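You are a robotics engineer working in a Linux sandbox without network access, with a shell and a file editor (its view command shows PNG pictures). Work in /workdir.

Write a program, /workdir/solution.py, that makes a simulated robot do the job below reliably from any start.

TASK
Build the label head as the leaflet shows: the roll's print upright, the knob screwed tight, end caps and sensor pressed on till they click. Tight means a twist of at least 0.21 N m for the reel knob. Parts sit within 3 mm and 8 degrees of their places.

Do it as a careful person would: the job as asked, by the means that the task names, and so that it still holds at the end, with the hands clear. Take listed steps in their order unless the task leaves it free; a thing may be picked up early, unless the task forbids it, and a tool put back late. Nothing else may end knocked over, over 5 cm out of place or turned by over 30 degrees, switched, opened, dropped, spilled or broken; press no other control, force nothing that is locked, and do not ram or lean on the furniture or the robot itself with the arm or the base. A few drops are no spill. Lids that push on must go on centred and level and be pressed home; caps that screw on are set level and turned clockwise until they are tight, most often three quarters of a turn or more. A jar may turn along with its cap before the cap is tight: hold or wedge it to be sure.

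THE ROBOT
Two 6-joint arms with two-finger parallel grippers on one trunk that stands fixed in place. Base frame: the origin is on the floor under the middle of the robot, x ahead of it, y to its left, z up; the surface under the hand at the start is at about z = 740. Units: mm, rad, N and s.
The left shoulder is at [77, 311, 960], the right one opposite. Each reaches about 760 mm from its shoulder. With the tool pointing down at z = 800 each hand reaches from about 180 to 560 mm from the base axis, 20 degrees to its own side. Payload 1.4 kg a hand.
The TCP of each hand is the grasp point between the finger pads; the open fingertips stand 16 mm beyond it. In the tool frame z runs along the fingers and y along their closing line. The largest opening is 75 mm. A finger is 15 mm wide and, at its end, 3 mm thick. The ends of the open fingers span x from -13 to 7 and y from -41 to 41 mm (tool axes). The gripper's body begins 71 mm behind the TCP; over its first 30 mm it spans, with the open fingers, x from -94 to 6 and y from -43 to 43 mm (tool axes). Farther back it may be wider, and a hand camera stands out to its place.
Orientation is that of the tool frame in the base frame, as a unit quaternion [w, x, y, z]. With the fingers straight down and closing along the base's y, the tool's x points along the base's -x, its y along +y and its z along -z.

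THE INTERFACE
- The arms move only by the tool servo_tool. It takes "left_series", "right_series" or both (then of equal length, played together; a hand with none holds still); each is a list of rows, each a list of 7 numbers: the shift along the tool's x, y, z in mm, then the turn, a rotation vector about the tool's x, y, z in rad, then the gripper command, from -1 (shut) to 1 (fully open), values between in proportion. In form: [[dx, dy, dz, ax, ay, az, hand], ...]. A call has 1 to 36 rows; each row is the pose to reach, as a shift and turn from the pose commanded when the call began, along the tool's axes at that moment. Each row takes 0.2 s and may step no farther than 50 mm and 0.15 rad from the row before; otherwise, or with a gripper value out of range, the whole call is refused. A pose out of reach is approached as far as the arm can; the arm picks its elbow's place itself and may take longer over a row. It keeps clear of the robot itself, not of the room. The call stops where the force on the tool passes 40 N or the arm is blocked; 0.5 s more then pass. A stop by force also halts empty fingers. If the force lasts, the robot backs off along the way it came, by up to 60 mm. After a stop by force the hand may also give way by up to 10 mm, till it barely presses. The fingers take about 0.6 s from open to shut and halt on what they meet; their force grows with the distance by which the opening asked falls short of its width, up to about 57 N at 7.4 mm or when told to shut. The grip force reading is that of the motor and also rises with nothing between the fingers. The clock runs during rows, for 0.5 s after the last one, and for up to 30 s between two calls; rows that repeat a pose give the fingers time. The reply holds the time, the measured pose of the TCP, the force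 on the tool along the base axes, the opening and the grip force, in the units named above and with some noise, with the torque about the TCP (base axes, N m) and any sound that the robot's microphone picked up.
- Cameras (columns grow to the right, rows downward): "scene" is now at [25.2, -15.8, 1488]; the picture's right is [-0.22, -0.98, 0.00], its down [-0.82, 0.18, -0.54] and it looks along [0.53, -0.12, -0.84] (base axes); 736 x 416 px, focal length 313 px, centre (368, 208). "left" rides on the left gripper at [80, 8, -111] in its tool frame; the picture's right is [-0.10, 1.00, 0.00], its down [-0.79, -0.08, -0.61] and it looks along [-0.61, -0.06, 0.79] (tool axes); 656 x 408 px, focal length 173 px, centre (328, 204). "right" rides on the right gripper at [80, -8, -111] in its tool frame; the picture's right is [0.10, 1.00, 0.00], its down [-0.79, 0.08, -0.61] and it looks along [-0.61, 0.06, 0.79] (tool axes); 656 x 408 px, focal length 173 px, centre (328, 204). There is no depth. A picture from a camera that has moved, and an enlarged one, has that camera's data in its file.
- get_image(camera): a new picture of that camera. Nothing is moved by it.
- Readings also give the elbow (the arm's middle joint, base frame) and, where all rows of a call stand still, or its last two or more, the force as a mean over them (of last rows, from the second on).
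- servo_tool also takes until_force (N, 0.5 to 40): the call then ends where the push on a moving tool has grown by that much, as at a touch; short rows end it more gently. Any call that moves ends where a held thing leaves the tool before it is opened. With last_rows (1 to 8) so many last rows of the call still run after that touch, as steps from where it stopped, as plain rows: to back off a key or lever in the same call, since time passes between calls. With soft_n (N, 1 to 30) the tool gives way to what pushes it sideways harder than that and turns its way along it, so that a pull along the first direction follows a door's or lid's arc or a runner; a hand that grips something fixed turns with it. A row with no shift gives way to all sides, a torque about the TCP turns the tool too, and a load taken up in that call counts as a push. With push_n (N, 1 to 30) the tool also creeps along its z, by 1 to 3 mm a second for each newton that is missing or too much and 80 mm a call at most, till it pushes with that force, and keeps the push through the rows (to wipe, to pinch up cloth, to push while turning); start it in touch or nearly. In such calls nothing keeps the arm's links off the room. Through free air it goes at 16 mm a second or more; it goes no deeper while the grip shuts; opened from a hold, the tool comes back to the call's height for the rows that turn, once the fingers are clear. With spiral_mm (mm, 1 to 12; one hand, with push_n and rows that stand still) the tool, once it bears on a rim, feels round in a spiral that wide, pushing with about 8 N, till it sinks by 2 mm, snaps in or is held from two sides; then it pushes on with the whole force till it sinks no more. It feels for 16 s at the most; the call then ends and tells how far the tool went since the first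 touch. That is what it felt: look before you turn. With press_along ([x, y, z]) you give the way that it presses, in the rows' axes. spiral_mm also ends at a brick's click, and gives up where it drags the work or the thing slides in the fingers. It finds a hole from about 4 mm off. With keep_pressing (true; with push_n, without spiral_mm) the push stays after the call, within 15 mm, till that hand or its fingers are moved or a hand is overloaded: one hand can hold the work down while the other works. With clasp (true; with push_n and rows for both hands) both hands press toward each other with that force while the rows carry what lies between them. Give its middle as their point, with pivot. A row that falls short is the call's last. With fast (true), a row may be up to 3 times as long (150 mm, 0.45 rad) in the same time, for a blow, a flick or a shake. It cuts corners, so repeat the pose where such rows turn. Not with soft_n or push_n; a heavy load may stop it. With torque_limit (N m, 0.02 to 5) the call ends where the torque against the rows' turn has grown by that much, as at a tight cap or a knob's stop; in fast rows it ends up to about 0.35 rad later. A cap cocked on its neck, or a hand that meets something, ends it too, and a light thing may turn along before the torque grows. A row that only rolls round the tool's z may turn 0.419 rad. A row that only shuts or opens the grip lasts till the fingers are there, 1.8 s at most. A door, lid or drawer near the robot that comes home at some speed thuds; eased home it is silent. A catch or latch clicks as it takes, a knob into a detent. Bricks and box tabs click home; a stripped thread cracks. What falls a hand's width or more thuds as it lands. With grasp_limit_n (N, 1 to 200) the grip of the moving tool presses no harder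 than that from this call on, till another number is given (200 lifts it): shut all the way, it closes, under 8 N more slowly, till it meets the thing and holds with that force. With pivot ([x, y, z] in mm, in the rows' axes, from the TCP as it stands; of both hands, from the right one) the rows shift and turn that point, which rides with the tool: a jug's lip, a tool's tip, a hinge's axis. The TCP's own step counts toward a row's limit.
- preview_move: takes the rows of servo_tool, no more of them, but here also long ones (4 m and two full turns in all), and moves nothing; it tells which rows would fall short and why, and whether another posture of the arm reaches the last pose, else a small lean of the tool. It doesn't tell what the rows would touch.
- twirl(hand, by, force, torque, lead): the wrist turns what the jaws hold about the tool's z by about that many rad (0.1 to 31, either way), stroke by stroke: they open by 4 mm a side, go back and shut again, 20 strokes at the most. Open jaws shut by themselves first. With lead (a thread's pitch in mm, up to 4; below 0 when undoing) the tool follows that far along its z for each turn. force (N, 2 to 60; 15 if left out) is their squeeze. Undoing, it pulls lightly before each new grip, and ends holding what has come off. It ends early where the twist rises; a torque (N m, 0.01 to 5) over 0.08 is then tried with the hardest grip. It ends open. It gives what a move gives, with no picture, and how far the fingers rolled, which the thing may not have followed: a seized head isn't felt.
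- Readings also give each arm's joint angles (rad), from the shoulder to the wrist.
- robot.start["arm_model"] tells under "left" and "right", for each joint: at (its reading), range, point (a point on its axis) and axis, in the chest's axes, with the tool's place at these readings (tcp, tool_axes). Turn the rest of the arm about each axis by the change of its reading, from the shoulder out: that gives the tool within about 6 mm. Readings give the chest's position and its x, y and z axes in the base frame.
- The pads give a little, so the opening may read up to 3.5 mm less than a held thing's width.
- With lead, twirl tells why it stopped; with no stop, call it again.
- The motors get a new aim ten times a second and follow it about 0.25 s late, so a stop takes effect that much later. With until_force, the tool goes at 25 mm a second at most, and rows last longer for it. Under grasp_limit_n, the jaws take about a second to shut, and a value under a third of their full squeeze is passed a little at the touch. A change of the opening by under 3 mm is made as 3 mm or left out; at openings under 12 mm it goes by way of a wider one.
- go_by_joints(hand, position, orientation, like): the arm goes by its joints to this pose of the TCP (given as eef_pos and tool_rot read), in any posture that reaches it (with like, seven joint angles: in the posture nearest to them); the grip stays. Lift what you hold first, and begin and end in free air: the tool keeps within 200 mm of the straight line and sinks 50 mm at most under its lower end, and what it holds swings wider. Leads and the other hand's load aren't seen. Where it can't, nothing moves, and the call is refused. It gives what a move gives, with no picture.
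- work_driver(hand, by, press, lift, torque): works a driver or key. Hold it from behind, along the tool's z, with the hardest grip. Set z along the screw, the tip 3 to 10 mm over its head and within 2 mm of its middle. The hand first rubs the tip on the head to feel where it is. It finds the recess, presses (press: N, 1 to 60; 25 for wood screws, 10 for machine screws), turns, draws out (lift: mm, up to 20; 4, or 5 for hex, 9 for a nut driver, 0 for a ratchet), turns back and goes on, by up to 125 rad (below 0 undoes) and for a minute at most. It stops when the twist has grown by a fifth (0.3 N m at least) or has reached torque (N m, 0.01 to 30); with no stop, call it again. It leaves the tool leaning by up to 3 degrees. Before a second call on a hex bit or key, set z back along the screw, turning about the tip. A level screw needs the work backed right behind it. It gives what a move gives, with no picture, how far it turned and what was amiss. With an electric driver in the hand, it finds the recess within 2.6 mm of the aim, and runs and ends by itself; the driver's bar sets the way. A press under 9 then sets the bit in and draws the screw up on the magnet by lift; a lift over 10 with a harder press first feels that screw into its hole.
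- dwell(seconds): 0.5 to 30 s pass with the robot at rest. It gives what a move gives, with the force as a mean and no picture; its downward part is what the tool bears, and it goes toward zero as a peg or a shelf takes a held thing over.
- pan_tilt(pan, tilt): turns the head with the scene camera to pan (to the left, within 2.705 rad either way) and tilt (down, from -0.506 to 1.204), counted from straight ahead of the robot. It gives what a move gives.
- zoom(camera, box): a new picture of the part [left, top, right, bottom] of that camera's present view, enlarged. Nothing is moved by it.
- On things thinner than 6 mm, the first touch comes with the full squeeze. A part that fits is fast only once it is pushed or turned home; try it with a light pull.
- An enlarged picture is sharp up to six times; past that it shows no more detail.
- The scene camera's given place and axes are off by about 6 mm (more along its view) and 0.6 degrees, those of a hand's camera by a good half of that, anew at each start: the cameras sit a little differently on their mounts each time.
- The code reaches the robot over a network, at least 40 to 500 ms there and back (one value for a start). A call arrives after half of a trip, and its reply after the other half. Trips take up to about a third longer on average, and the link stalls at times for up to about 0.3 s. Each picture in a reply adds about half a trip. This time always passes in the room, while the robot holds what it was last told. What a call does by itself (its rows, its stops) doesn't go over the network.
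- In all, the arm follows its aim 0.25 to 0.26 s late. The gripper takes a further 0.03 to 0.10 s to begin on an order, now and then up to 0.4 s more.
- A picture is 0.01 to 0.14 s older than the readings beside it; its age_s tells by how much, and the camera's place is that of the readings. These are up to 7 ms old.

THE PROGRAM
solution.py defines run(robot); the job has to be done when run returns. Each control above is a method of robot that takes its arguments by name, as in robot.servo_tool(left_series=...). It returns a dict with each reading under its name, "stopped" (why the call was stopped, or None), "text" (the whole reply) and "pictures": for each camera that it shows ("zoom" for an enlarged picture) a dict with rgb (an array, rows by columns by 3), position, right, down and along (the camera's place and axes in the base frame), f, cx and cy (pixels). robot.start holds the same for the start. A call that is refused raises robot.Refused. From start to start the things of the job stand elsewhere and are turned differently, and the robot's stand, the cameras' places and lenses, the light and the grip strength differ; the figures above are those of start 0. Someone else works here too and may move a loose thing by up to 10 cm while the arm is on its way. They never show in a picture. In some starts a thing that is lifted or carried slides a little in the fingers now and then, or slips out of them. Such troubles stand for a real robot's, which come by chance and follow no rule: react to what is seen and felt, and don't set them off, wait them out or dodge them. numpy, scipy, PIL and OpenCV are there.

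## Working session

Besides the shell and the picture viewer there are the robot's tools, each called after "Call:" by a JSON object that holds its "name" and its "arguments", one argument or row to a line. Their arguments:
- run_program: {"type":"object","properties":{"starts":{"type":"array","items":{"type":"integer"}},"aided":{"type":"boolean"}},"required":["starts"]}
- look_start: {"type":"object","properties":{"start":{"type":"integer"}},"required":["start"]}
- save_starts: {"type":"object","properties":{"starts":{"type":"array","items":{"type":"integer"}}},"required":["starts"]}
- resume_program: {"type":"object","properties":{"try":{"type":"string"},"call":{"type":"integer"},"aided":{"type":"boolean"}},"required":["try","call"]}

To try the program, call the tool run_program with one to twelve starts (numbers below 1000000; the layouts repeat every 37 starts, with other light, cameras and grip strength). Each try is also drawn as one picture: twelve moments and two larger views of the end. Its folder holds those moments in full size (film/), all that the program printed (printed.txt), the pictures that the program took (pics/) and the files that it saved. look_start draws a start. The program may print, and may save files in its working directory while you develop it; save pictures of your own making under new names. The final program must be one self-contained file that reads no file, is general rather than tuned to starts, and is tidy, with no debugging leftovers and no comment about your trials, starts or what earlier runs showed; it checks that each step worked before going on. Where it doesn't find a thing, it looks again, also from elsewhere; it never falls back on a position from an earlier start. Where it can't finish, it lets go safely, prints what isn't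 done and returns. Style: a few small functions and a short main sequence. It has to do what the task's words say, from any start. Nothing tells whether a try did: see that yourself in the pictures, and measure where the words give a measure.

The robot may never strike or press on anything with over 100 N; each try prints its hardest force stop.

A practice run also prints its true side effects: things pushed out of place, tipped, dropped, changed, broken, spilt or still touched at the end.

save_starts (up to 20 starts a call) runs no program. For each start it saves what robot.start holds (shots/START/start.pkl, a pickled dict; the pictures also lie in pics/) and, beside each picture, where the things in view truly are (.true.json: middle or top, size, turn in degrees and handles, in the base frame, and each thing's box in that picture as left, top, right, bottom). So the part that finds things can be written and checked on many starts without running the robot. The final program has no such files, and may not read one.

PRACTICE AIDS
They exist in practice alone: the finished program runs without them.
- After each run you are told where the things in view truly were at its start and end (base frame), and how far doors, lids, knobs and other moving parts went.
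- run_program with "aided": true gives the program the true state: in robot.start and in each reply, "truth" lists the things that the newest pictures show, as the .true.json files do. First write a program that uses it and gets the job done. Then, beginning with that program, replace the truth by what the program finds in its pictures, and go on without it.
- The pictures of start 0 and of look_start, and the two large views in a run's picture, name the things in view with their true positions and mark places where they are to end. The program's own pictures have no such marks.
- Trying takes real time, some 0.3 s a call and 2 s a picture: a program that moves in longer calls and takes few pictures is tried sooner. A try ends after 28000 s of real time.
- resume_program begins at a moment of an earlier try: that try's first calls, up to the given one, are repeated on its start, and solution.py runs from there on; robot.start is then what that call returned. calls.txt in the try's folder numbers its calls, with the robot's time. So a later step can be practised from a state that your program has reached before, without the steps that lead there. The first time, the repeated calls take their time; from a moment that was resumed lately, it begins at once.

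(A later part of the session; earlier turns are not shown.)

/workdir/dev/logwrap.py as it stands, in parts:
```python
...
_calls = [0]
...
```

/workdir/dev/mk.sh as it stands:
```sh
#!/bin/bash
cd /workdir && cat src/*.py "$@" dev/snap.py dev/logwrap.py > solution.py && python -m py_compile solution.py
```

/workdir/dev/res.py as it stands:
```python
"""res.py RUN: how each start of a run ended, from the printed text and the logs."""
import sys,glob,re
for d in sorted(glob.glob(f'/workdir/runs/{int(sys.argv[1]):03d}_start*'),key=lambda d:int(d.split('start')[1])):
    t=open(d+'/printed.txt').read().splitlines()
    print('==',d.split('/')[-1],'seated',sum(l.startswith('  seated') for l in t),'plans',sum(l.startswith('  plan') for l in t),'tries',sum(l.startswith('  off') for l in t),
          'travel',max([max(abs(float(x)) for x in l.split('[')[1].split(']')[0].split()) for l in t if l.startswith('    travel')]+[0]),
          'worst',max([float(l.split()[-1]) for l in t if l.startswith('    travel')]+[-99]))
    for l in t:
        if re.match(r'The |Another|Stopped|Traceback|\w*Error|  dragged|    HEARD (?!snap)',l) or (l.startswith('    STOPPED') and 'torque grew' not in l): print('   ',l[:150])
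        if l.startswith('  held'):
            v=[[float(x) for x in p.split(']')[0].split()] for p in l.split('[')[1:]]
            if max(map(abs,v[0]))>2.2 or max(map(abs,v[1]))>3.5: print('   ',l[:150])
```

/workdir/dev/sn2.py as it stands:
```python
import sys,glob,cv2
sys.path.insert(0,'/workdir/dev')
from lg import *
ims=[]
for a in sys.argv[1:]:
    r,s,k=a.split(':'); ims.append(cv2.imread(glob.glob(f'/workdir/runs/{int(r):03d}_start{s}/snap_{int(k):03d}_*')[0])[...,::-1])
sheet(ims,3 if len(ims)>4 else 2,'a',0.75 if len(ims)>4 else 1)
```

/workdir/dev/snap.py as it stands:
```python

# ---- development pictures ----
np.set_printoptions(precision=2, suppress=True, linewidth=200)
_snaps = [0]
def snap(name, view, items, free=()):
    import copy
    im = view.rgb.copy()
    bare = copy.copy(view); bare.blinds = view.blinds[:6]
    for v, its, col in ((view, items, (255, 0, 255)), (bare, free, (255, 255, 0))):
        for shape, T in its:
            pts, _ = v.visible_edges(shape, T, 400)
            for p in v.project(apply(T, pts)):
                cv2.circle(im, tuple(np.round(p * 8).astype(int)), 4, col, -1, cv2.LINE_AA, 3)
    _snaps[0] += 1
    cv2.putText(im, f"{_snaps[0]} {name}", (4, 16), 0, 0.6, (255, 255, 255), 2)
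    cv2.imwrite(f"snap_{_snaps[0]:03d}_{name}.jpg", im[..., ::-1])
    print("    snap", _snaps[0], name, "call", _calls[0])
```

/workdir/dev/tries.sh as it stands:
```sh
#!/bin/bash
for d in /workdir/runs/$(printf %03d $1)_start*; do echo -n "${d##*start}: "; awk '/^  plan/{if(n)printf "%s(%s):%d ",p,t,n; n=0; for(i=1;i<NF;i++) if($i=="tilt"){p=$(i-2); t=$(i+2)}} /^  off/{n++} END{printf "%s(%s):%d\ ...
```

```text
..........................................................................................................................................................................................................................................................................................................................................................................................................................................................................................................................................................................................................................................................................................................................................................................................................................................................................................................................................................................................................................................................................................................................................................................................................................................................................................................................................................................................................................................................................................................................................................................................................................................................................................................................................................................................................................................................................................................................................................................................................................................................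.........................................................................................................................................................................................................................................................................................................................................................................................................................................................................................................................................

start 90: the program ran to its end; ended at 946 s after 555 calls; force stops 0; side effects: none; picture: runs/039_start90/film.png
truly, at the start (base frame, mm): label head plate middle [347.0, -104.0, 786.0], turned 61.0 degrees; reel hub middle [284.0, 116.0, 762.0], turned -95.0 degrees; narrow label roll middle [327.0, 240.0, 760.0], turned -19.0 degrees; reel disc middle [580.0, 142.0, 747.0], turned -171.0 degrees; guide roller middle [530.0, -88.0, 761.0], turned -42.0 degrees; guide roller middle [510.0, 68.0, 761.0], turned -105.0 degrees; drive roller middle [410.0, -522.0, 761.0], turned 47.0 degrees; card core middle [273.0, -302.0, 761.0], turned -149.0 degrees; peel block middle [533.0, 5.0, 761.0], turned -144.0 degrees; reel knob middle [445.0, 221.0, 748.0], turned -160.0 degrees; end cap middle [304.0, -430.0, 747.0], turned 71.0 degrees; end cap middle [440.0, -460.0, 747.0], turned -66.0 degrees; gap sensor middle [585.0, -460.0, 749.0], turned 37.0 degrees
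truly, at the end (base frame, mm): label head plate middle [347.0, -103.0, 786.0], turned 61.0 degrees; reel hub middle [285.0, -172.0, 781.0], turned -6.0 degrees; narrow label roll middle [284.0, -172.0, 782.0], turned -34.0 degrees; reel disc middle [285.0, -172.0, 811.0], turned 65.0 degrees; guide roller middle [306.0, -94.0, 780.0], turned 150.0 degrees; guide roller middle [372.0, -151.0, 780.0], turned -70.0 degrees; drive roller middle [347.0, -52.0, 780.0], turned 151.0 degrees; card core middle [368.0, 7.0, 780.0], turned -91.0 degrees; peel block middle [435.0, -39.0, 777.0], turned -119.0 degrees; reel knob middle [285.0, -172.0, 827.0], turned 171.0 degrees; end cap middle [306.0, -94.0, 808.0], turned 116.0 degrees; end cap middle [371.0, -152.0, 808.0], turned -66.0 degrees; gap sensor middle [401.0, -99.0, 780.0], turned -120.0 degrees
..............................................................................................................................................................................................................................................................................................................................................................................................................................................................................................................................................................................................................................................................................................................................................................................................................................................................................................................................................................................................................................................................................................................................................................................................................................................................................................................................................................................................................................................................................................................................................................................................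.....................................................................................................................................................................................................................................................................................................................................................................................................................................................................................................................................................................................................................................................................................................................................................................................................................................................................................................................................................................................................

start 94: the program ran to its end; ended at 908 s after 497 calls; force stops 0; side effects: none; picture: runs/039_start94/film.png
truly, at the start (base frame, mm): label head plate middle [334.0, -131.0, 786.0], turned -77.0 degrees; reel hub middle [444.0, 158.0, 762.0], turned -11.0 degrees; narrow label roll middle [396.0, 302.0, 760.0], turned -24.0 degrees; reel disc middle [570.0, -241.0, 747.0], turned -143.0 degrees; guide roller middle [466.0, -97.0, 761.0], turned -93.0 degrees; guide roller middle [584.0, 20.0, 761.0], turned -92.0 degrees; drive roller middle [304.0, -465.0, 761.0], turned -47.0 degrees; card core middle [459.0, -416.0, 761.0], turned -125.0 degrees; peel block middle [472.0, -301.0, 761.0], turned 108.0 degrees; reel knob middle [425.0, 384.0, 748.0], turned -32.0 degrees; end cap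 middle [550.0, -359.0, 747.0], turned -61.0 degrees; end cap middle [439.0, -482.0, 747.0], turned 102.0 degrees; gap sensor middle [345.0, -375.0, 749.0], turned 120.0 degrees
truly, at the end (base frame, mm): label head plate middle [335.0, -131.0, 786.0], turned -77.0 degrees; reel hub middle [334.0, -38.0, 781.0], turned 77.0 degrees; narrow label roll middle [334.0, -38.0, 782.0], turned -127.0 degrees; reel disc middle [334.0, -38.0, 811.0], turned 57.0 degrees; guide roller middle [371.0, -110.0, 780.0], turned 158.0 degrees; guide roller middle [283.0, -112.0, 780.0], turned -176.0 degrees; drive roller middle [369.0, -169.0, 780.0], turned 13.0 degrees; card core middle [393.0, -225.0, 780.0], turned 166.0 degrees; peel block middle [313.0, -238.0, 777.0], turned -77.0 degrees; reel knob middle [334.0, -38.0, 827.0], turned -89.0 degrees; end cap middle [284.0, -111.0, 808.0], turned 161.0 degrees; end cap middle [371.0, -110.0, 808.0], turned 156.0 degrees; gap sensor middle [298.0, -170.0, 780.0], turned -77.0 degrees
........................................................................................................................................................................................................................................................................................................................................................................................................................................................................................................................................................................................................................................................................................................................................................................................................................................................................................................................................................................................................................................................................................................................................................................................................................................................................................................................................................................................................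...........................................................................................................................................................................................................................................................................................................................................................................................................................................................................................................................................................................................................................................................................................................................................................................................................................................................................................................................................................................................................................................................................................................................................................................................

start 99: the program ran to its end; ended at 1077 s after 585 calls; force stops 0; side effects: none; picture: runs/039_start99/film.png
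truly, at the start (base frame, mm): label head plate middle [472.0, -61.0, 786.0], turned -92.0 degrees; reel hub middle [618.0, 50.0, 762.0], turned -160.0 degrees; narrow label roll middle [714.0, 236.0, 760.0], turned 163.0 degrees; reel disc middle [445.0, 170.0, 747.0], turned 158.0 degrees; guide roller middle [299.0, 4.0, 761.0], turned 145.0 degrees; guide roller middle [352.0, 25.0, 761.0], turned -175.0 degrees; drive roller middle [309.0, -223.0, 761.0], turned 58.0 degrees; card core middle [346.0, -48.0, 761.0], turned 106.0 degrees; peel block middle [427.0, -391.0, 761.0], turned 7.0 degrees; reel knob middle [385.0, 291.0, 748.0], turned -6.0 degrees; end cap middle [634.0, -117.0, 747.0], turned -44.0 degrees; end cap middle [548.0, -481.0, 747.0], turned -145.0 degrees; gap sensor middle [405.0, -271.0, 749.0], turned 19.0 degrees
truly, at the end (base frame, mm): label head plate middle [473.0, -61.0, 786.0], turned -93.0 degrees; reel hub middle [497.0, 28.0, 781.0], turned 138.0 degrees; narrow label roll middle [498.0, 28.0, 782.0], turned 79.0 degrees; reel disc middle [497.0, 28.0, 811.0], turned 36.0 degrees; guide roller middle [514.0, -51.0, 780.0], turned 51.0 degrees; guide roller middle [430.0, -30.0, 780.0], turned 121.0 degrees; drive roller middle [496.0, -107.0, 780.0], turned -92.0 degrees; card core middle [504.0, -169.0, 780.0], turned -39.0 degrees; peel block middle [423.0, -159.0, 777.0], turned 88.0 degrees; reel knob middle [497.0, 28.0, 827.0], turned -168.0 degrees; end cap middle [429.0, -29.0, 808.0], turned -127.0 degrees; end cap middle [513.0, -51.0, 808.0], turned -86.0 degrees; gap sensor middle [427.0, -89.0, 780.0], turned -93.0 degrees
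................................................................................................................................................................................................................................................................................................................................................................................................................................................................................................................................................................................................................................................................................................................................................................................................................................................................................................................................................................................................................................................................................................................................................................................................................................................................................................................................................................................................................................................................................................................................................................................................................................................................................................................................................................................................................................................................................................................................................................................................................................................................................................................................................................................................................................................................................................................................................................................................................................................................................................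...................................................................................................

start 86: the program ran to its end; ended at 1034 s after 632 calls; force stops 0; side effects: none; picture: runs/039_start86/film.png
truly, at the start (base frame, mm): label head plate middle [513.0, -108.0, 786.0], turned -98.0 degrees; reel hub middle [639.0, 123.0, 762.0], turned -68.0 degrees; narrow label roll middle [389.0, 115.0, 760.0], turned 83.0 degrees; reel disc middle [686.0, -14.0, 747.0], turned -76.0 degrees; guide roller middle [526.0, 323.0, 761.0], turned 8.0 degrees; guide roller middle [485.0, 75.0, 761.0], turned 84.0 degrees; drive roller middle [391.0, -322.0, 761.0], turned 126.0 degrees; card core middle [378.0, -238.0, 761.0], turned 0.0 degrees; peel block middle [372.0, -10.0, 761.0], turned 157.0 degrees; reel knob middle [393.0, 265.0, 748.0], turned 70.0 degrees; end cap middle [635.0, -247.0, 747.0], turned -27.0 degrees; end cap middle [480.0, -437.0, 747.0], turned -7.0 degrees; gap sensor middle [663.0, -458.0, 749.0], turned -169.0 degrees
truly, at the end (base frame, mm): label head plate middle [513.0, -108.0, 786.0], turned -98.0 degrees; reel hub middle [545.0, -22.0, 781.0], turned -100.0 degrees; narrow label roll middle [546.0, -22.0, 782.0], turned 99.0 degrees; reel disc middle [545.0, -21.0, 811.0], turned -134.0 degrees; guide roller middle [555.0, -102.0, 780.0], turned 15.0 degrees; guide roller middle [473.0, -72.0, 780.0], turned -15.0 degrees; drive roller middle [532.0, -156.0, 780.0], turned 81.0 degrees; card core middle [534.0, -218.0, 780.0], turned -162.0 degrees; peel block middle [454.0, -201.0, 777.0], turned -97.0 degrees; reel knob middle [546.0, -22.0, 827.0], turned -99.0 degrees; end cap middle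 [473.0, -72.0, 808.0], turned -80.0 degrees; end cap middle [555.0, -102.0, 808.0], turned 96.0 degrees; gap sensor middle [464.0, -131.0, 780.0], turned -99.0 degrees
.......................................................................................................................................................................................................................................................................................................................................................................................................................................................................................................................................................................................................................................................................................................................................................................................................................................................................................................................................................................................................................................................................................................................................................................................................................................................................................................................................................................................................................................................................................................................................................................................................................................................................................................................................................................................................................................................................................................................................................................................................................................................................................................................................................................................................................................................................................................................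............................................................................................................................................................................................................................................................................
```

```bash
cd /workdir; python dev/res.py 39 | uniq -c | cut -c1-170; dev/tries.sh 39
```

```text
      1 == 039_start77 seated 12 plans 17 tries 16 travel 7.7 worst 1.4
      1     Another try (reel knob): it is no longer where it was.
      1       held gap sensor [ 2.25 -0.41  1.07] [0.59 5.7  0.46] 2.1 0.72 0.72
      1 == 039_start79 seated 12 plans 16 tries 23 travel 4.8 worst -0.0
      1       held reel disc [ 1.58  0.25 -2.24] [0.03 0.29 0.  ] 0.2 0.87 0.88
      1         STOPPED stopped in row 4 (right hand): the held thing left the tool; the commanded pose is now the measured one .0] | right joints allow a turn ab
      1     Another try (gap sensor): it slipped out of the fingers.
      1       held gap sensor [-0.24  0.96  1.79] [ 0.42  8.91 -0.49] 1.0 0.89 0.89
      1         HEARD thud
      1         STOPPED stopped in row 8 (right hand): the held thing left the tool; the commanded pose is now the measured one ints allow a turn about the tool's
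      1     Another try (gap sensor): it slipped out of the fingers.
      1       held gap sensor [ 2.09  0.18 -3.37] [ 0.17 -0.4   0.08] 0.4 0.88 0.88
      1       held gap sensor [0.84 0.57 0.46] [ 0.3  -3.83 -0.08] 1.3 0.74 0.74
      1     Another try (gap sensor): it does not go on.
      1       held gap sensor [-1.39 -0.49  3.05] [0.   0.64 0.09] 0.4 0.76 0.77
      1 == 039_start80 seated 12 plans 16 tries 17 travel 7.1 worst -0.3
      1     Another try (drive roller): it is no longer where it was.
      1         STOPPED stopped in row 7 (right hand): the held thing left the tool; the commanded pose is now the measured one ] | right joints allow a turn abou
      1     Another try (gap sensor): it slipped out of the fingers.
      1       held gap sensor [1.83 0.33 3.08] [-0.28  7.8   0.07] 3.1 0.75 0.75
      1       held gap sensor [-1.51 -0.42  3.12] [0.14 0.1  0.04] 0.7 0.69 0.68
      1 == 039_start82 seated 8 plans 16 tries 10 travel 10.8 worst 0.7
      1     Another try (left): the plate was not seen in one place throughout.
      1         STOPPED stopped in row 3 (right hand): the force on the tool passed its limit at 40 N (the readings are from after the stop); the commanded pose i
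      1     Another try (front end cap): it did not click.
      1     Another try (front end cap): it lies otherwise than it seemed.
      1     Another try (front end cap): it is no longer where it was.
      1     Another try (front end cap): it is out of reach.
      1       dragged [-4.08 -2.1  -9.28] [-0.9 -1.2  0. ]
      1     Another try (front end cap): it is out of reach.
      1     Another try (front end cap): it lies otherwise than it seemed.
      1     Another try (front end cap): the fingers missed it.
      2     Another try (front end cap): it is no longer where it was.
      4     Another try (front end cap): it is not to be seen.
      1     Stopped: too many tries (front end cap). Not fitted: front end cap, card core, drive roller, peel block, gap sensor.
      1 == 039_start83 seated 12 plans 13 tries 18 travel 6.1 worst -0.7
      1 == 039_start84 seated 12 plans 19 tries 16 travel 6.6 worst 0.7
      1     Another try (left): the plate was not seen in one place throughout.
      1       dragged [ 2.95 -1.29 -0.58] [2.8 0.2 1.6]
      1 == 039_start86 seated 12 plans 17 tries 15 travel 6.2 worst 0.7
      1     Another try (reel disc): it lies farther off than it seemed.
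      1       held reel knob [ 1.04  1.08 -2.72] [-0.41  0.19  0.39] 1.1 0.91 0.97
      1     Another try (back end cap): it is no longer where it was.
      1       held gap sensor [-1.72  0.39  2.65] [-0.04 -0.5  -0.01] 0.2 0.82 0.81
      1       held gap sensor [2.08 0.95 0.86] [-0.02  6.13  0.52] 2.3 0.79 0.79
      1       held gap sensor [ 1.21  0.62 -3.08] [ 0.16 -1.21 -0.56] 1.1 0.76 0.8
      1 == 039_start87 seated 12 plans 16 tries 12 travel 6.7 worst 1.7
      1       held gap sensor [-1.85  0.79  2.69] [-0.3  -0.04 -0.24] 0.7 0.73 0.76
      1 == 039_start88 seated 12 plans 14 tries 14 travel 7.3 worst -0.4
      1     Another try (left): the plate was not seen in one place throughout.
      1       held front guide roller [-2.33  1.26  0.46] [0.09 0.56 0.01] 2.2 0.88 0.88
      1 == 039_start90 seated 12 plans 17 tries 16 travel 5.8 worst 0.9
      1         STOPPED stopped in row 4 (right hand): the held thing left the tool; the commanded pose is now the measured one 1] | right joints allow a turn abo
      1     Another try (back end cap): it slipped out of the fingers.
      1     Another try (drive roller): it is no longer where it was.
      1 == 039_start94 seated 12 plans 13 tries 16 travel 5.0 worst -0.1
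      1 == 039_start99 seated 12 plans 14 tries 21 travel 6.2 worst -0.4
      1         STOPPED stopped in row 1 (left hand): the held thing left the tool; the commanded pose is now the measured one 224.0] | left joints allow a turn a
      1     Another try (reel hub): it slipped out of the fingers.
      1       held peel block [ 0.23  0.08 10.7 ] [-0.03  0.53  0.31] 5.6 0.93 0.93
      1       held gap sensor [ 1.01  0.18 -2.47] [ 0.17 -4.49  0.1 ] 0.7 0.82 0.81
      1       held gap sensor [-1.09  0.17  2.6 ] [ 0.07  1.03 -0.44] 0.4 0.76 0.76
77: hub(18):1 roll(18):1 disc(18):1 knob(42):1 roller(0):1 roller(24):1 cap(-6):1 cap(0):2 core(-6):1 roller(12):1 block(0):1 sensor(12):4
79: hub(0):1 roll(0):1 disc(-6):1 knob(0):1 roller(0):1 roller(0):1 cap(0):1 cap(0):1 core(0):1 roller(0):1 block(24):2 sensor(6):10 sensor(0):1
80: hub(0):2 roll(-6):1 disc(0):1 knob(12):1 roller(24):1 roller(0):1 cap(42):1 cap(30):2 core(30):1 roller(36):1 block(12):1 sensor(24):4
82: hub(0):1 roll(18):2 disc(24):1 knob(18):2 roller(0):1 roller(18):1 cap(0):1 cap(0):1 cap(54):0
83: hub(-12):2 roll(0):3 disc(24):1 knob(0):4 roller(18):1 roller(0):1 cap(18):1 cap(42):1 core(0):1 roller(6):1 block(-6):1 sensor(12):1
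84: hub(24):1 roll(24):3 disc(0):1 knob(36):2 roller(0):1 roller(0):1 cap(0):2 cap(0):1 core(30):1 roller(18):1 block(24):1 sensor(6):1
86: hub(36):1 roll(30):2 disc(57):3 knob(42):1 roller(18):1 roller(24):1 cap(18):1 cap(24):1 core(0):1 roller(12):1 block(0):1 sensor(12):1
87: hub(30):1 roll(42):1 disc(18):1 knob(36):1 roller(18):1 roller(18):1 cap(-6):1 cap(0):1 core(0):1 roller(6):1 block(42):1 sensor(12):1
88: hub(0):1 roll(30):1 disc(0):1 knob(42):1 roller(30):1 roller(-6):2 cap(0):1 cap(0):1 core(-6):1 roller(36):1 block(0):2 sensor(6):1
90: hub(0):1 roll(24):1 disc(24):1 knob(0):1 roller(-6):1 roller(24):1 cap(0):4 cap(0):1 core(-6):1 roller(6):1 block(30):2 sensor(6):1
94: hub(0):1 roll(6):1 disc(-6):1 knob(0):4 roller(0):1 roller(36):1 cap(0):1 cap(0):1 core(0):1 roller(0):1 block(0):2 sensor(12):1
99: hub(36):3 roll(42):1 disc(18):1 knob(18):1 roller(24):1 roller(0):1 cap(18):1 cap(42):3 core(0):1 roller(12):1 block(0):1 sensor(12):6
```

```bash
cd /workdir && awk '/plan front end cap/{f=1} f' runs/039_start82/printed.txt | grep -vE "wide" | sed -z 's/\n *snap \([0-9]*\)[^\n]*/ #\1/g' | cut -c1-170 | head -110
```

```text
  plan front end cap right tilt 0 0 h 8 cost 0.0 0.0 from [ 540. -189.  740.] to [428. -69. 801.]
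    travel [2.2 1.4 4.7] 493 380 855 -11.8
  loose front end cap [ 0.9  0.2 -1.5] 0.1 0.88 #72
    settle [0.55 0.68 1.44] [ 0.12  0.07 -0.11] [ 0.1  0.8 -0.6]
  loose front end cap [-0.5  0.5  0. ] 0.1 0.79 #73
  grip 17.9 16.6
  held front end cap [ 0.54  0.01 -0.45] [-0.11  0.01 -0.  ] 0.2 0.8 0.79 #74
    travel [-0.6 -1.5 -4.8] 435 491 825 -2.0
  held front end cap [ 0.09 -0.02 -0.05] [0.17 0.3  0.  ] 0.1 0.73 0.73 #75
  plate [1.17 0.19 0.73] [ 0.07 -0.28  0.02] 0.91
    settle [ 0.64 -0.3  -1.44] [-0.1   0.23 -0.08] [ 1.2  0.2 -0.2]
  held front end cap [ 0.14 -0.01 -0.21] [ 0.03  0.14 -0.  ] 0.0 0.73 0.74 #77
  plate [-0.49  0.38  0.82] [ 0.08 -0.29  0.07] 0.87
  off (0, 0) [ 0.73 -0.54 -1.34] [-0.36  0.07  0.05] 0.97
    settle [-0.59 -1.14 -1.58] [ 0.01  0.3  -0.09] [-0.3 -1.   0.1]
    settle [-0.89 -0.75 -1.49] [ 0.    0.14 -0.09] [ 0.   0.5 -1.4]
    settle [-0.3   0.27  0.51] [ 0.09  0.05 -0.09] [-0.2 -0.3 -0.6]
  bear 5.5 3.0 [-1.7   1.99  5.73] [ 0.15  0.2  -0.16] [0.5 0.1 3.4] False
  miss right [2.32 1.62 0.  ] [0.3  0.63 0.  ]
  bear -1.0 0 [-0.98  1.77  5.85] [ 0.09  0.1  -0.24] [0.7 0.7 3. ] False
  bear 2.8 3.0 [-0.64  1.1   5.55] [ 0.34  0.09 -0.16] [-0.4  0.2  2. ] False
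  bear -1.0 0 [-0.06  3.25  6.42] [ 0.58 -0.43  0.07] [2.3 1.4 1.7] False
  bear 3.4 5.0 [-0.64  2.51  5.14] [ 0.44  0.04 -0.01] [-2.  -1.1  4.4] False
  bear -1.0 0 [-0.43  2.38  5.97] [ 0.49 -0.12 -0.01] [0.8 0.8 2.4] False
  bear 3.0 8.0 [-0.09  1.4   4.64] [ 0.44  0.04 -0.33] [-0.6 -0.2  5.9] False
  bear 4.6 6 [-0.46  1.84  5.03] [ 0.5   0.14 -0.17] [0.7 0.1 7.4] False
  bear 5.0 9 [-1.66  2.32  4.63] [ 0.5   0.14 -0.01] [-0.2 -0.4  6.9] False
  bear 4.6 12 [-1.77  2.25  4.13] [0.4  0.19 0.08] [-0.1 -0.4 11.1] False
  bear 4.1 15 [-1.88  2.06  3.62] [0.2  0.3  0.09] [ 0.3 -0.4 12.8] False
  bear 3.6 18 [-1.67  1.61  3.3 ] [ 0.25  0.4  -0.07] [-0.3 -0.4 16.2] False
  bear 3.3 21 [-2.12  1.9   3.03] [0.3  0.25 0.09] [ 0.6  0.7 19.4] False
  bear 3.0 24 [-2.31  1.45  2.29] [ 0.05  0.51 -0.07] [-2.2 -0.6 21. ] False
  bear 2.3 27 [-2.78  0.61  1.31] [-0.1   0.47 -0.06] [-0.2  0.1 26.7] False
  bear 1.3 30 [-3.12 -0.37 -0.03] [-0.19  0.78 -0.14] [-0.7  0.5 28. ] False
  bear -0.0 33 [-4.4  -1.06 -4.4 ] [-0.34  0.73 -0.14] [-1.1  2.2 28.6] False
    STOPPED stopped in row 3 (right hand): the force on the tool passed its limit at 40 N (the readings are from after the stop); the commanded pose is now the measured o
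  bear -4.4 0.0 [-0.97  5.47 -4.67] [ 0.91 -0.09  0.07] [0.3 0.1 0.4] False
  plate [-0.22 -0.68  0.65] [-0.04 -0.04 -0.08] 0.84
  seated front end cap [ 0.37 -1.28 -2.71] [ 0.21 -0.04  0.  ] 0.36 #80
Another try (front end cap): it did not click.
    travel [ 0.9 -1.3 -1.7] 228 429 800 -15.8
  find plate [384.8 -38.1 740. ] 0.95
    travel [-0.6 -1.1 -6.1] 438 230 800 -39.0
    travel [-3.   1.3 -9.7] 427 437 800 -33.8
       0.5 0.61 [463. -82. 747.] [-0. -0.  1.]
       0.67 0.57 [462. -82. 749.] [-0.  1.  0.]
       0.6 0.62 [463. -81. 749.] [-0.  1.  0.]
       0.59 0.63 [462. -81. 749.] [ 0.  1. -0.]
       0.65 0.58 [462. -81. 749.] [-0.  1. -0.]
       0.69 0.51 [461. -81. 747.] [-0.  0. -1.]
       0.95 0.72 [459. -80. 755.] [-0.52 -0.18 -0.83]
       0.88 0.68 [462. -82. 748.] [-0.32  0.21 -0.92]
       0.65 0.99 [460. -79. 756.] [-0.44  0.13  0.89]
       0.66 0.87 [460. -79. 755.] [-0.29  0.08  0.95]
       0.88 0.47 [459. -80. 753.] [-0.96 -0.12 -0.26]
       0.82 0.93 [461. -80. 754.] [-0.67 -0.11 -0.74]
       0.72 0.68 [463. -81. 746.] [-0.27 -0.03 -0.96]
       0.81 0.99 [464. -82. 749.] [-0.65  0.15 -0.74]
       0.75 0.52 [458. -79. 754.] [-0.28 -0.02 -0.96]
       0.58 0.58 [458. -81. 757.] [-0.63  0.32 -0.71]
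  seek front end cap [464. -81. 760.] 0.75 [460. -80. 754.] -0.7 #81
    travel [-0.2 -0.1 -1.7] 228 425 800 -25.1
  plan drag front end cap right [ 25. -43.   0.] [[-0.99, 0.03, 0.14], [0.03, 1.0, -0.0], [-0.14, 0.0, -0.99]] 0
    travel [-3.1 -0.7 -3.5] 464 228 800 -9.3
    settle [-0.55  0.7  -0.48] [-0.11  0.22 -0.  ] [ 0.2 -0.5  0.2]
  loose front end cap [ 3.9 21.3  1. ] 12.6 0.64 #82
Another try (front end cap): it lies otherwise than it seemed.
    travel [-0.2 -1.6 -1.7] 228 461 800 -14.3
  find plate [384.8 -38.1 740. ] 0.95
  plan drag front end cap right [ 47. -17.   0.] [[-0.84, -0.51, 0.18], [-0.5, 0.86, 0.11], [-0.21, 0.0, -0.98]] 1
    travel [-3.9 -1.2 -1.7] 477 229 800 -10.9
    settle [0.94 0.94 1.29] [-0.16  0.04  0.22] [ 0.1 -0.1  0.8]
    settle [-0.35  0.31 -1.01] [-0.19  0.15  0.22] [-0.5 -0.2 -0.4]
  loose front end cap [ 0.1 -0.3  0.1] 0.2 0.0 #83
Another try (front end cap): it is no longer where it was.
    travel [ 0.5 -0.7  0. ] 228 475 800 -12.6
  find plate [384.8 -38.1 740. ] 0.96
    travel [-1.8  2.5 -1.4] 438 229 800 -39.3
    travel [-2.2 -0.1 -4.2] 427 438 800 -42.2
       0.52 0.66 [463. -80. 747.] [-0.  0.  1.]
       0.42 0.63 [465. -80. 749.] [-0.  1.  0.]
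       0.62 0.61 [462. -79. 749.] [ 0.  1. -0.]
       0.69 0.5 [461. -81. 749.] [ 0.  1. -0.]
       0.78 0.81 [463. -80. 749.] [ 0.  1. -0.]
       0.68 0.48 [461. -80. 747.] [ 0.  0. -1.]
       0.94 0.74 [461. -80. 750.] [-0.29 -0.43 -0.85]
       0.95 0.58 [458. -79. 755.] [-0.51 -0.15 -0.85]
       0.67 0.8 [458. -77. 756.] [-0.26  0.14  0.96]
       0.72 0.6 [465. -82. 741.] [-0.99 -0.07 -0.1 ]
       0.6 0.94 [460. -78. 756.] [-0.52  0.18  0.83]
       0.91 0.81 [461. -80. 749.] [-0.06 -0.46 -0.89]
       0.94 0.77 [461. -80. 751.] [-0.53  0.05 -0.84]
       0.75 0.71 [463. -82. 750.] [-0.59 -0.4  -0.7 ]
       0.85 0.49 [461. -81. 747.] [-0.19  0.19 -0.96]
       0.65 0.88 [464. -80. 745.] [-0.26  0.22  0.94]
  seek front end cap [464. -77. 760.] 0.77 [458. -79. 756.] -0.8 #84
    travel [ 1.2 -0.7  0.2] 228 425 800 -30.0
Another try (front end cap): it is out of reach.
  find plate [384.8 -38.1 740. ] 0.95
    travel [0.7 0.5 0. ] 438 228 800 -39.3
    travel [-2.1  1.2 -5. ] 427 439 800 -43.0
       0.5 0.62 [464. -80. 747.] [-0.  0.  1.]
       0.48 0.47 [466. -82. 749.] [-0.  1.  0.]
       0.79 0.67 [464. -80. 749.] [-0.  1. -0.]
       0.66 0.41 [464. -82. 749.] [ 0.  1. -0.]
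       0.65 0.53 [462. -80. 749.] [-0.  1. -0.]
       0.62 0.47 [464. -82. 747.] [ 0.  0. -1.]
       0.75 0.66 [462. -81. 754.] [-0.58  0.07  0.81]
       0.81 0.72 [463. -80. 749.] [-0.58 -0.02 -0.82]
       0.69 0.73 [459. -78. 755.] [-0.25  0.14  0.96]
```

```bash
cd /workdir && python dev/sn2.py 39:82:72 39:82:74 39:82:77 39:82:78 39:82:79 39:82:80 39:82:81 39:82:82 39:82:84; awk '/plan back end cap/{f=1} /plan front end cap/{f=0} f' runs/039_start82/printed.txt | grep -E "bear|HEARD|seated|off" | cut -c1-120; grep -E "seated front guide" -B6 runs/039_start82/printed.txt | cut -c1-120
```

```text
  off (0, 0) [ 0.12  1.86 -0.68] [ 0.26 -0.06 -0.03] 1.31
  bear 5.5 3.0 [ 0.51 -0.05  0.84] [ 0.11 -0.12 -0.05] [ 0.6 -0.6 -0.1] False
  bear -1.0 3.0 [ 0.37 -0.32  0.34] [ 0.12 -0.13  0.12] [-1.2 -0.7  3.7] False
  bear 0.3 6 [ 0.51 -0.42 -0.05] [ 0.08 -0.01  0.11] [-0.9 -0.7  7. ] False
    HEARD snap
  bear -0.1 9 [ 0.59 -0.17 -1.67] [ 0.15 -0.24  0.12] [-1.5 -1.8  7.1] True
  bear -1.7 0.0 [ 0.32  0.56 -0.23] [ 0.33 -0.06 -0.05] [ 0.5 -1.1 -1. ] True
  seated back end cap [-0.38 -0.47 -0.83] [-0.07  0.04 -0.  ] 0.79
    snap 71 seated call 419
  bear -1.0 0 [ 0.13  0.87 14.79] [ 0.2  -0.05 -0.26] [-0.2  0.7  4. ] False
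  bear 11.8 5.0 [-1.04  0.42 12.52] [ 0.08  0.07 -0.36] [-2.1  0.9  2.5] False
  bear -1.0 0 [-0.42  0.98 13.01] [ 0.19  0.08 -0.34] [-1.5  1.1  1.9] False
  bear 10.0 8.0 [-0.55 -0.22  6.14] [-0.16  0.17 -0.37] [ 0.8 -1.7  1.3] False
  plate [0.45 0.64 0.85] [-0.45  0.21 -0.12] 0.94
    snap 57 wide call 370
  seated front guide roller [-0.06  0.15  1.18] [0.08 0.09 0.01] 0.82
```

View /workdir/pics/a.png

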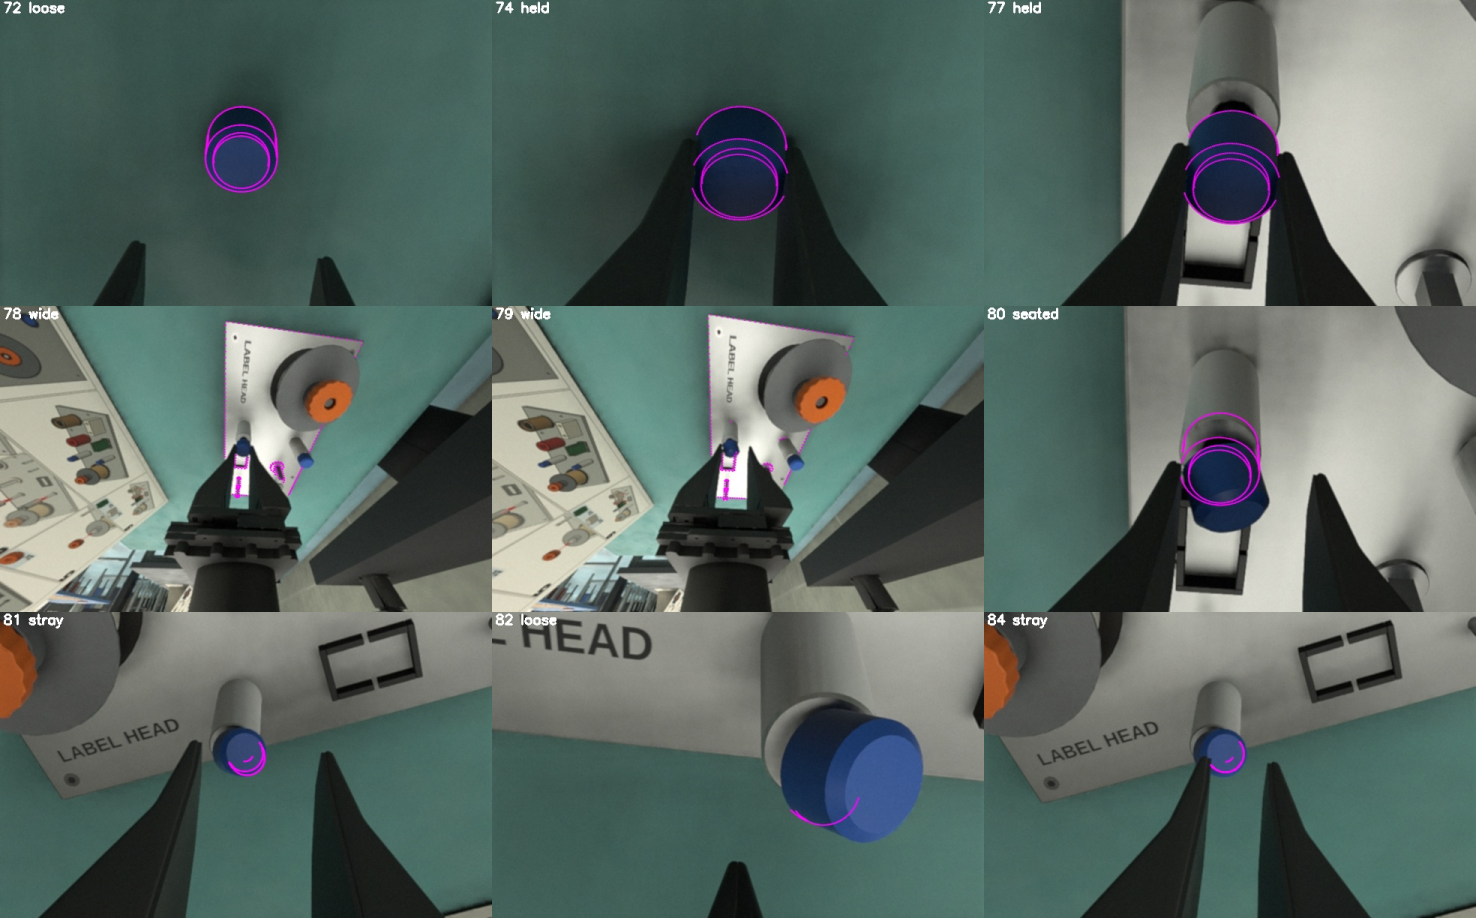

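```bash
cd /workdir && cat > dev/caps.py <<'E'
import re,sys,glob,collections
import numpy as np
v=lambda s:[float(x) for x in s.split()]
R=collections.defaultdict(list)
for d in sorted(glob.glob('runs/03[2-9]_start*')):
    if not glob.glob(d+'/printed.txt') or d[5:8] in('033','037','038'): continue
    cur=None
    for l in open(d+'/printed.txt'):
        if l.startswith('  plan'):
            cur=dict(name=' '.join(l.split(' tilt')[0].split()[1:-1]).replace('front ','').replace('back ',''),seq=[],d=d[5:],fails=[])
        elif cur is None: continue
        elif l.startswith('  off'):
            if cur['seq']: cur['fails'].append(cur['seq'][0][1])
            cur['seq']=[]
        elif l.startswith('  bear'): cur['seq'].append((float(l.split()[2]),v(re.findall(r'\[(.*?)\]',l)[0])[2],'True' in l))
        elif l.startswith('  seated') and cur['seq']:
            cur['seat']=v(re.findall(r'\[(.*?)\]',l)[0])[2]; cur['borne']=float(l.split()[-1]); R[cur['name']].append(cur)
for n,cs in R.items():
    e=np.sort([c['seq'][0][1] for c in cs]); f=np.sort(sum((c['fails'] for c in cs),[]))
    home=[]
    for c in cs:
        s=[x for x in c['seq'] if x[0] in(0,3,5,8)]
        k=next((i for i,x in enumerate(c['seq']) if x[0]==6),len(c['seq']))
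        home.append(c['seq'][k-1][1])
    print(n,len(cs),'engaged top',e[-6:],'| failed low',f[:4],'med',np.median(f) if len(f) else None,'| after slide top',np.sort(home)[-6:].round(1),'low',np.sort(home)[:2].round(1))
    print('    seated z',np.percentile([c['seat'] for c in cs],[0,10,90,100]).round(1),'borne',np.sort([c['borne'] for c in cs])[:4], 'click at',sorted(collections.Counter(next((x[0] for x in c['seq'] if x[2]),None) for c in cs).items(),key=str) if 'cap' in n or 'sensor' in n else '')
E
python dev/caps.py
```

```text
reel hub 33 engaged top [64.85 65.16 65.36 66.   66.04 66.69] | failed low [71.96 71.98 72.05 72.3 ] med 73.1 | after slide top [1.3 1.4 1.6 2.  3.  3.7] low [-1.1 -0.6]
    seated z [-0.1  0.2  1.4  1.9] borne [0.76 0.77 0.78 0.79] click at 
label roll 33 engaged top [32.42 32.65 33.18 34.61 34.76 35.33] | failed low [40.3  40.72 40.75 40.79] med 40.79 | after slide top [-0.   0.1  0.2  0.4  1.   1.4] low [-1.7 -1.7]
    seated z [-1.  -0.7  0.9  1.7] borne [0.7  0.71 0.72 0.73] click at 
reel disc 33 engaged top [20.95 21.03 21.61 22.11 22.19 23.49] | failed low [26.98 27.1  28.45 28.69] med 28.45 | after slide top [1.2 1.3 1.7 2.6 3.5 3.7] low [-1. -1.]
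    seated z [-0.2  0.1  1.7  1.9] borne [0.69 0.73 0.74 0.74] click at 
reel knob 33 engaged top [ 8.55  8.68  8.8   8.8   9.32 10.63] | failed low [11.03 12.14 12.17 12.96] med 13.205 | after slide top [ 8.6  8.7  8.8  8.8  9.3 10.6] low [6.  6.1]
    seated z [-0.6 -0.2  1.   1.5] borne [0.85 0.91 0.92 0.92] click at 
guide roller 66 engaged top [44.38 44.46 44.52 44.88 45.34 47.01] | failed low [37.51 48.02 48.12 48.29] med 49.19499999999999 | after slide top [1.5 2.  2.  2.6 2.9 6.1] low [-1.4 -1.4]
    seated z [-1.5 -0.1  0.8  1.4] borne [0.63 0.69 0.72 0.73] click at 
end cap 66 engaged top [2.22 2.37 2.64 4.18 5.13 5.73] | failed low [6.15 6.23 6.26 6.52] med 6.915 | after slide top [1.4 1.4 1.4 1.4 1.5 4.6] low [-0.9 -0.2]
    seated z [-2.7 -0.5  0.6  1.3] borne [0.36 0.68 0.72 0.73] click at [(12.0, 26), (9.0, 39), (None, 1)]
card core 32 engaged top [27.74 27.74 27.9  28.65 28.87 29.56] | failed low [] med None | after slide top [-0.2  0.1  0.1  0.1  0.2  0.3] low [-1.9 -1.8]
    seated z [-1.3 -0.6  0.3  0.6] borne [0.88 0.89 0.89 0.89] click at 
drive roller 32 engaged top [27.3  27.99 28.42 29.26 29.39 29.83] | failed low [33.25 34.27 34.64 35.14] med 34.89 | after slide top [-0.   0.1  0.2  0.7  0.8  2.1] low [-1.4 -1.3]
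    seated z [-1.6 -1.   0.   0.3] borne [0.79 0.81 0.85 0.87] click at 
peel block 32 engaged top [17.16 17.41 17.44 17.59 17.82 18.09] | failed low [19.92 20.33 20.77 20.87] med 22.11 | after slide top [0.9 1.  1.2 1.5 2.8 3. ] low [-1.2 -0.9]
    seated z [-0.5 -0.   1.   1.2] borne [0.9  0.91 0.92 0.93] click at 
gap sensor 32 engaged top [2.89 2.97 3.05 3.31 3.71 3.84] | failed low [6.42 6.45 6.55 6.64] med 7.445 | after slide top [2.5 2.8 3.  3.  3.6 3.6] low [-0.1  0.6]
    seated z [0.2 0.5 1.9 2.4] borne [0.71 0.72 0.73 0.75] click at [(15.0, 11), (18.0, 20), (21.0, 1)]
```

```bash
cd /workdir && grep -E "snap 80 " runs/039_start82/printed.txt; cat > dev/x_bite.py <<'E'

_engage = engage
def engage(bench, arm, on_plate):
    part = arm.load
    bite = part.bite
    if _calls[0] < 455: part.bite = 2.7
    try:
        return _engage(bench, arm, on_plate)
    finally:
        part.bite = bite
E
dev/mk.sh dev/x_bite.py; sed -n 458,468p runs/039_start82/calls.txt; echo "039_start82 460" > dev/resume.txt
```

```text
    snap 80 seated call 459
458 866.1 s get_image
459 866.5 s zoom
460 867.8 s servo_tool
461 869.8 s servo_tool
462 876.1 s servo_tool
463 877.4 s pan_tilt
464 877.7 s get_image
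465 878.2 s zoom
466 878.8 s zoom
467 884.6 s servo_tool
468 884.8 s get_image
```

Call:
{"name": "resume_program", "arguments": {
  "try": "039_start82",
  "call": 460
}}

```text
start 82: the program ran to its end; ended at 1468 s after 321 calls; force stops 1, the hardest at 40 N; side effects: none; picture: runs/040_start82/film.png
truly, at the start (base frame, mm): label head plate middle [372.0, -82.0, 786.0], turned 88.0 degrees; reel hub middle [292.0, 156.0, 762.0], turned 35.0 degrees; narrow label roll middle [473.0, 252.0, 760.0], turned -178.0 degrees; reel disc middle [532.0, -12.0, 747.0], turned 96.0 degrees; guide roller middle [260.0, -168.0, 761.0], turned -60.0 degrees; guide roller middle [475.0, 153.0, 761.0], turned -4.0 degrees; drive roller middle [552.0, -397.0, 761.0], turned -74.0 degrees; card core middle [459.0, -401.0, 761.0], turned 10.0 degrees; peel block middle [219.0, -407.0, 761.0], turned 134.0 degrees; reel knob middle [498.0, 91.0, 748.0], turned 117.0 degrees; end cap middle [537.0, -182.0, 747.0], turned 179.0 degrees; end cap middle [221.0, -335.0, 747.0], turned 154.0 degrees; gap sensor middle [276.0, -301.0, 749.0], turned -14.0 degrees; label head leaflet middle [716.0, -47.0, 873.0], turned -88.0 degrees
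truly, at the end (base frame, mm): label head plate middle [382.0, -31.0, 786.0], turned 87.0 degrees; reel hub middle [358.0, -120.0, 781.0], turned 165.0 degrees; narrow label roll middle [358.0, -120.0, 782.0], turned 50.0 degrees; reel disc middle [358.0, -120.0, 811.0], turned 130.0 degrees; guide roller middle [342.0, -41.0, 780.0], turned -56.0 degrees; guide roller middle [426.0, -64.0, 780.0], turned -160.0 degrees; drive roller middle [360.0, 15.0, 780.0], turned -3.0 degrees; card core middle [352.0, 76.0, 780.0], turned 160.0 degrees; peel block middle [432.0, 66.0, 777.0], turned -92.0 degrees; reel knob middle [358.0, -120.0, 827.0], turned -39.0 degrees; end cap middle [426.0, -63.0, 808.0], turned 123.0 degrees; end cap middle [342.0, -41.0, 808.0], turned 3.0 degrees; gap sensor middle [429.0, -3.0, 780.0], turned 87.0 degrees
.......................................................................................................................................................................................................................................................................................................................................................................................................................................................................................................................................................................................................................................................................................................................................................................................................................................................................................................................................................................................................................................................................................................................................................................................................................................................................................................................................................................................................................................................................................................................................................................................................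............................................................................................................................................................................................................................................................................................................................................................................................................................................................................................................................................................................................................................................................................................................................................................................................................................................................................................................................................................................................
```

```bash
cd /workdir; awk '/=== LIVE/{f=1} f' runs/040_start82/printed.txt | grep -vE "wide|settle|travel|^  plate|^       " | sed -z 's/\n *snap \([0-9]*\)[^\n]*/ #\1/g' | cut -c1-150 | awk '/plan card core/{exit} 1' | head -90
```

```text
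=== LIVE FROM HERE
  find plate [384.8 -38.1 739.9] 0.94
  on pin front end cap [ 0.24 -2.4   1.34] [-22.86  28.21   0.  ] 0.75 #81
  plan front end cap right tilt -24 12 h 8 cost 11.3 0.0 from [431. -70. 802.] to [429. -70. 801.]
  turn front end cap 0.81 0.78
  loose front end cap [-3.3  1.4  2.1] 0.4 0.81 #82
  turn front end cap 0.8 0.77
  loose front end cap [ 0.4 -0.7  0.4] 0.2 0.8 #83
  grip 17.9 16.6
  held front end cap [ 0.25  0.04 -1.  ] [ 1.84 -1.34 -0.37] 0.3 0.68 0.68 #84
  held front end cap [ 0.07 -0.21 -0.1 ] [ 0.96 -0.2  -0.18] 0.2 0.74 0.77 #85
  held front end cap [ 0.1  -0.02 -0.17] [ 0.45 -0.05 -0.08] 0.0 0.78 0.77 #87
  off (0, 0) [0.14 0.67 0.72] [-0.04  0.14 -0.02] 1.07
  bear 5.5 3.0 [0.68 0.18 0.06] [ 0.42 -0.26 -0.32] [1.2 0.6 3.2] False
  miss right [0.93 0.33 0.  ] [0.38 0.59 0.  ]
  bear -1.0 3.0 [ 0.72  0.28 -0.42] [ 0.3  -0.26 -0.08] [0.9 0.  4.2] False
  bear -0.4 6 [ 0.25 -0.49 -0.52] [ 0.3  -0.26 -0.08] [0.4 1.  5.7] False
    HEARD snap
  bear -0.5 9 [ 0.64  0.69 -2.35] [ 0.45 -0.05 -0.05] [-1.8  0.3  6.6] True
  bear -2.3 0.0 [ 1.22  0.51 -1.14] [ 0.4  -0.39 -0.09] [-1.3 -0.4  1.2] True
  seated front end cap [ 0.57  0.82 -1.14] [ 0.11 -0.05  0.  ] 0.79 #90
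```

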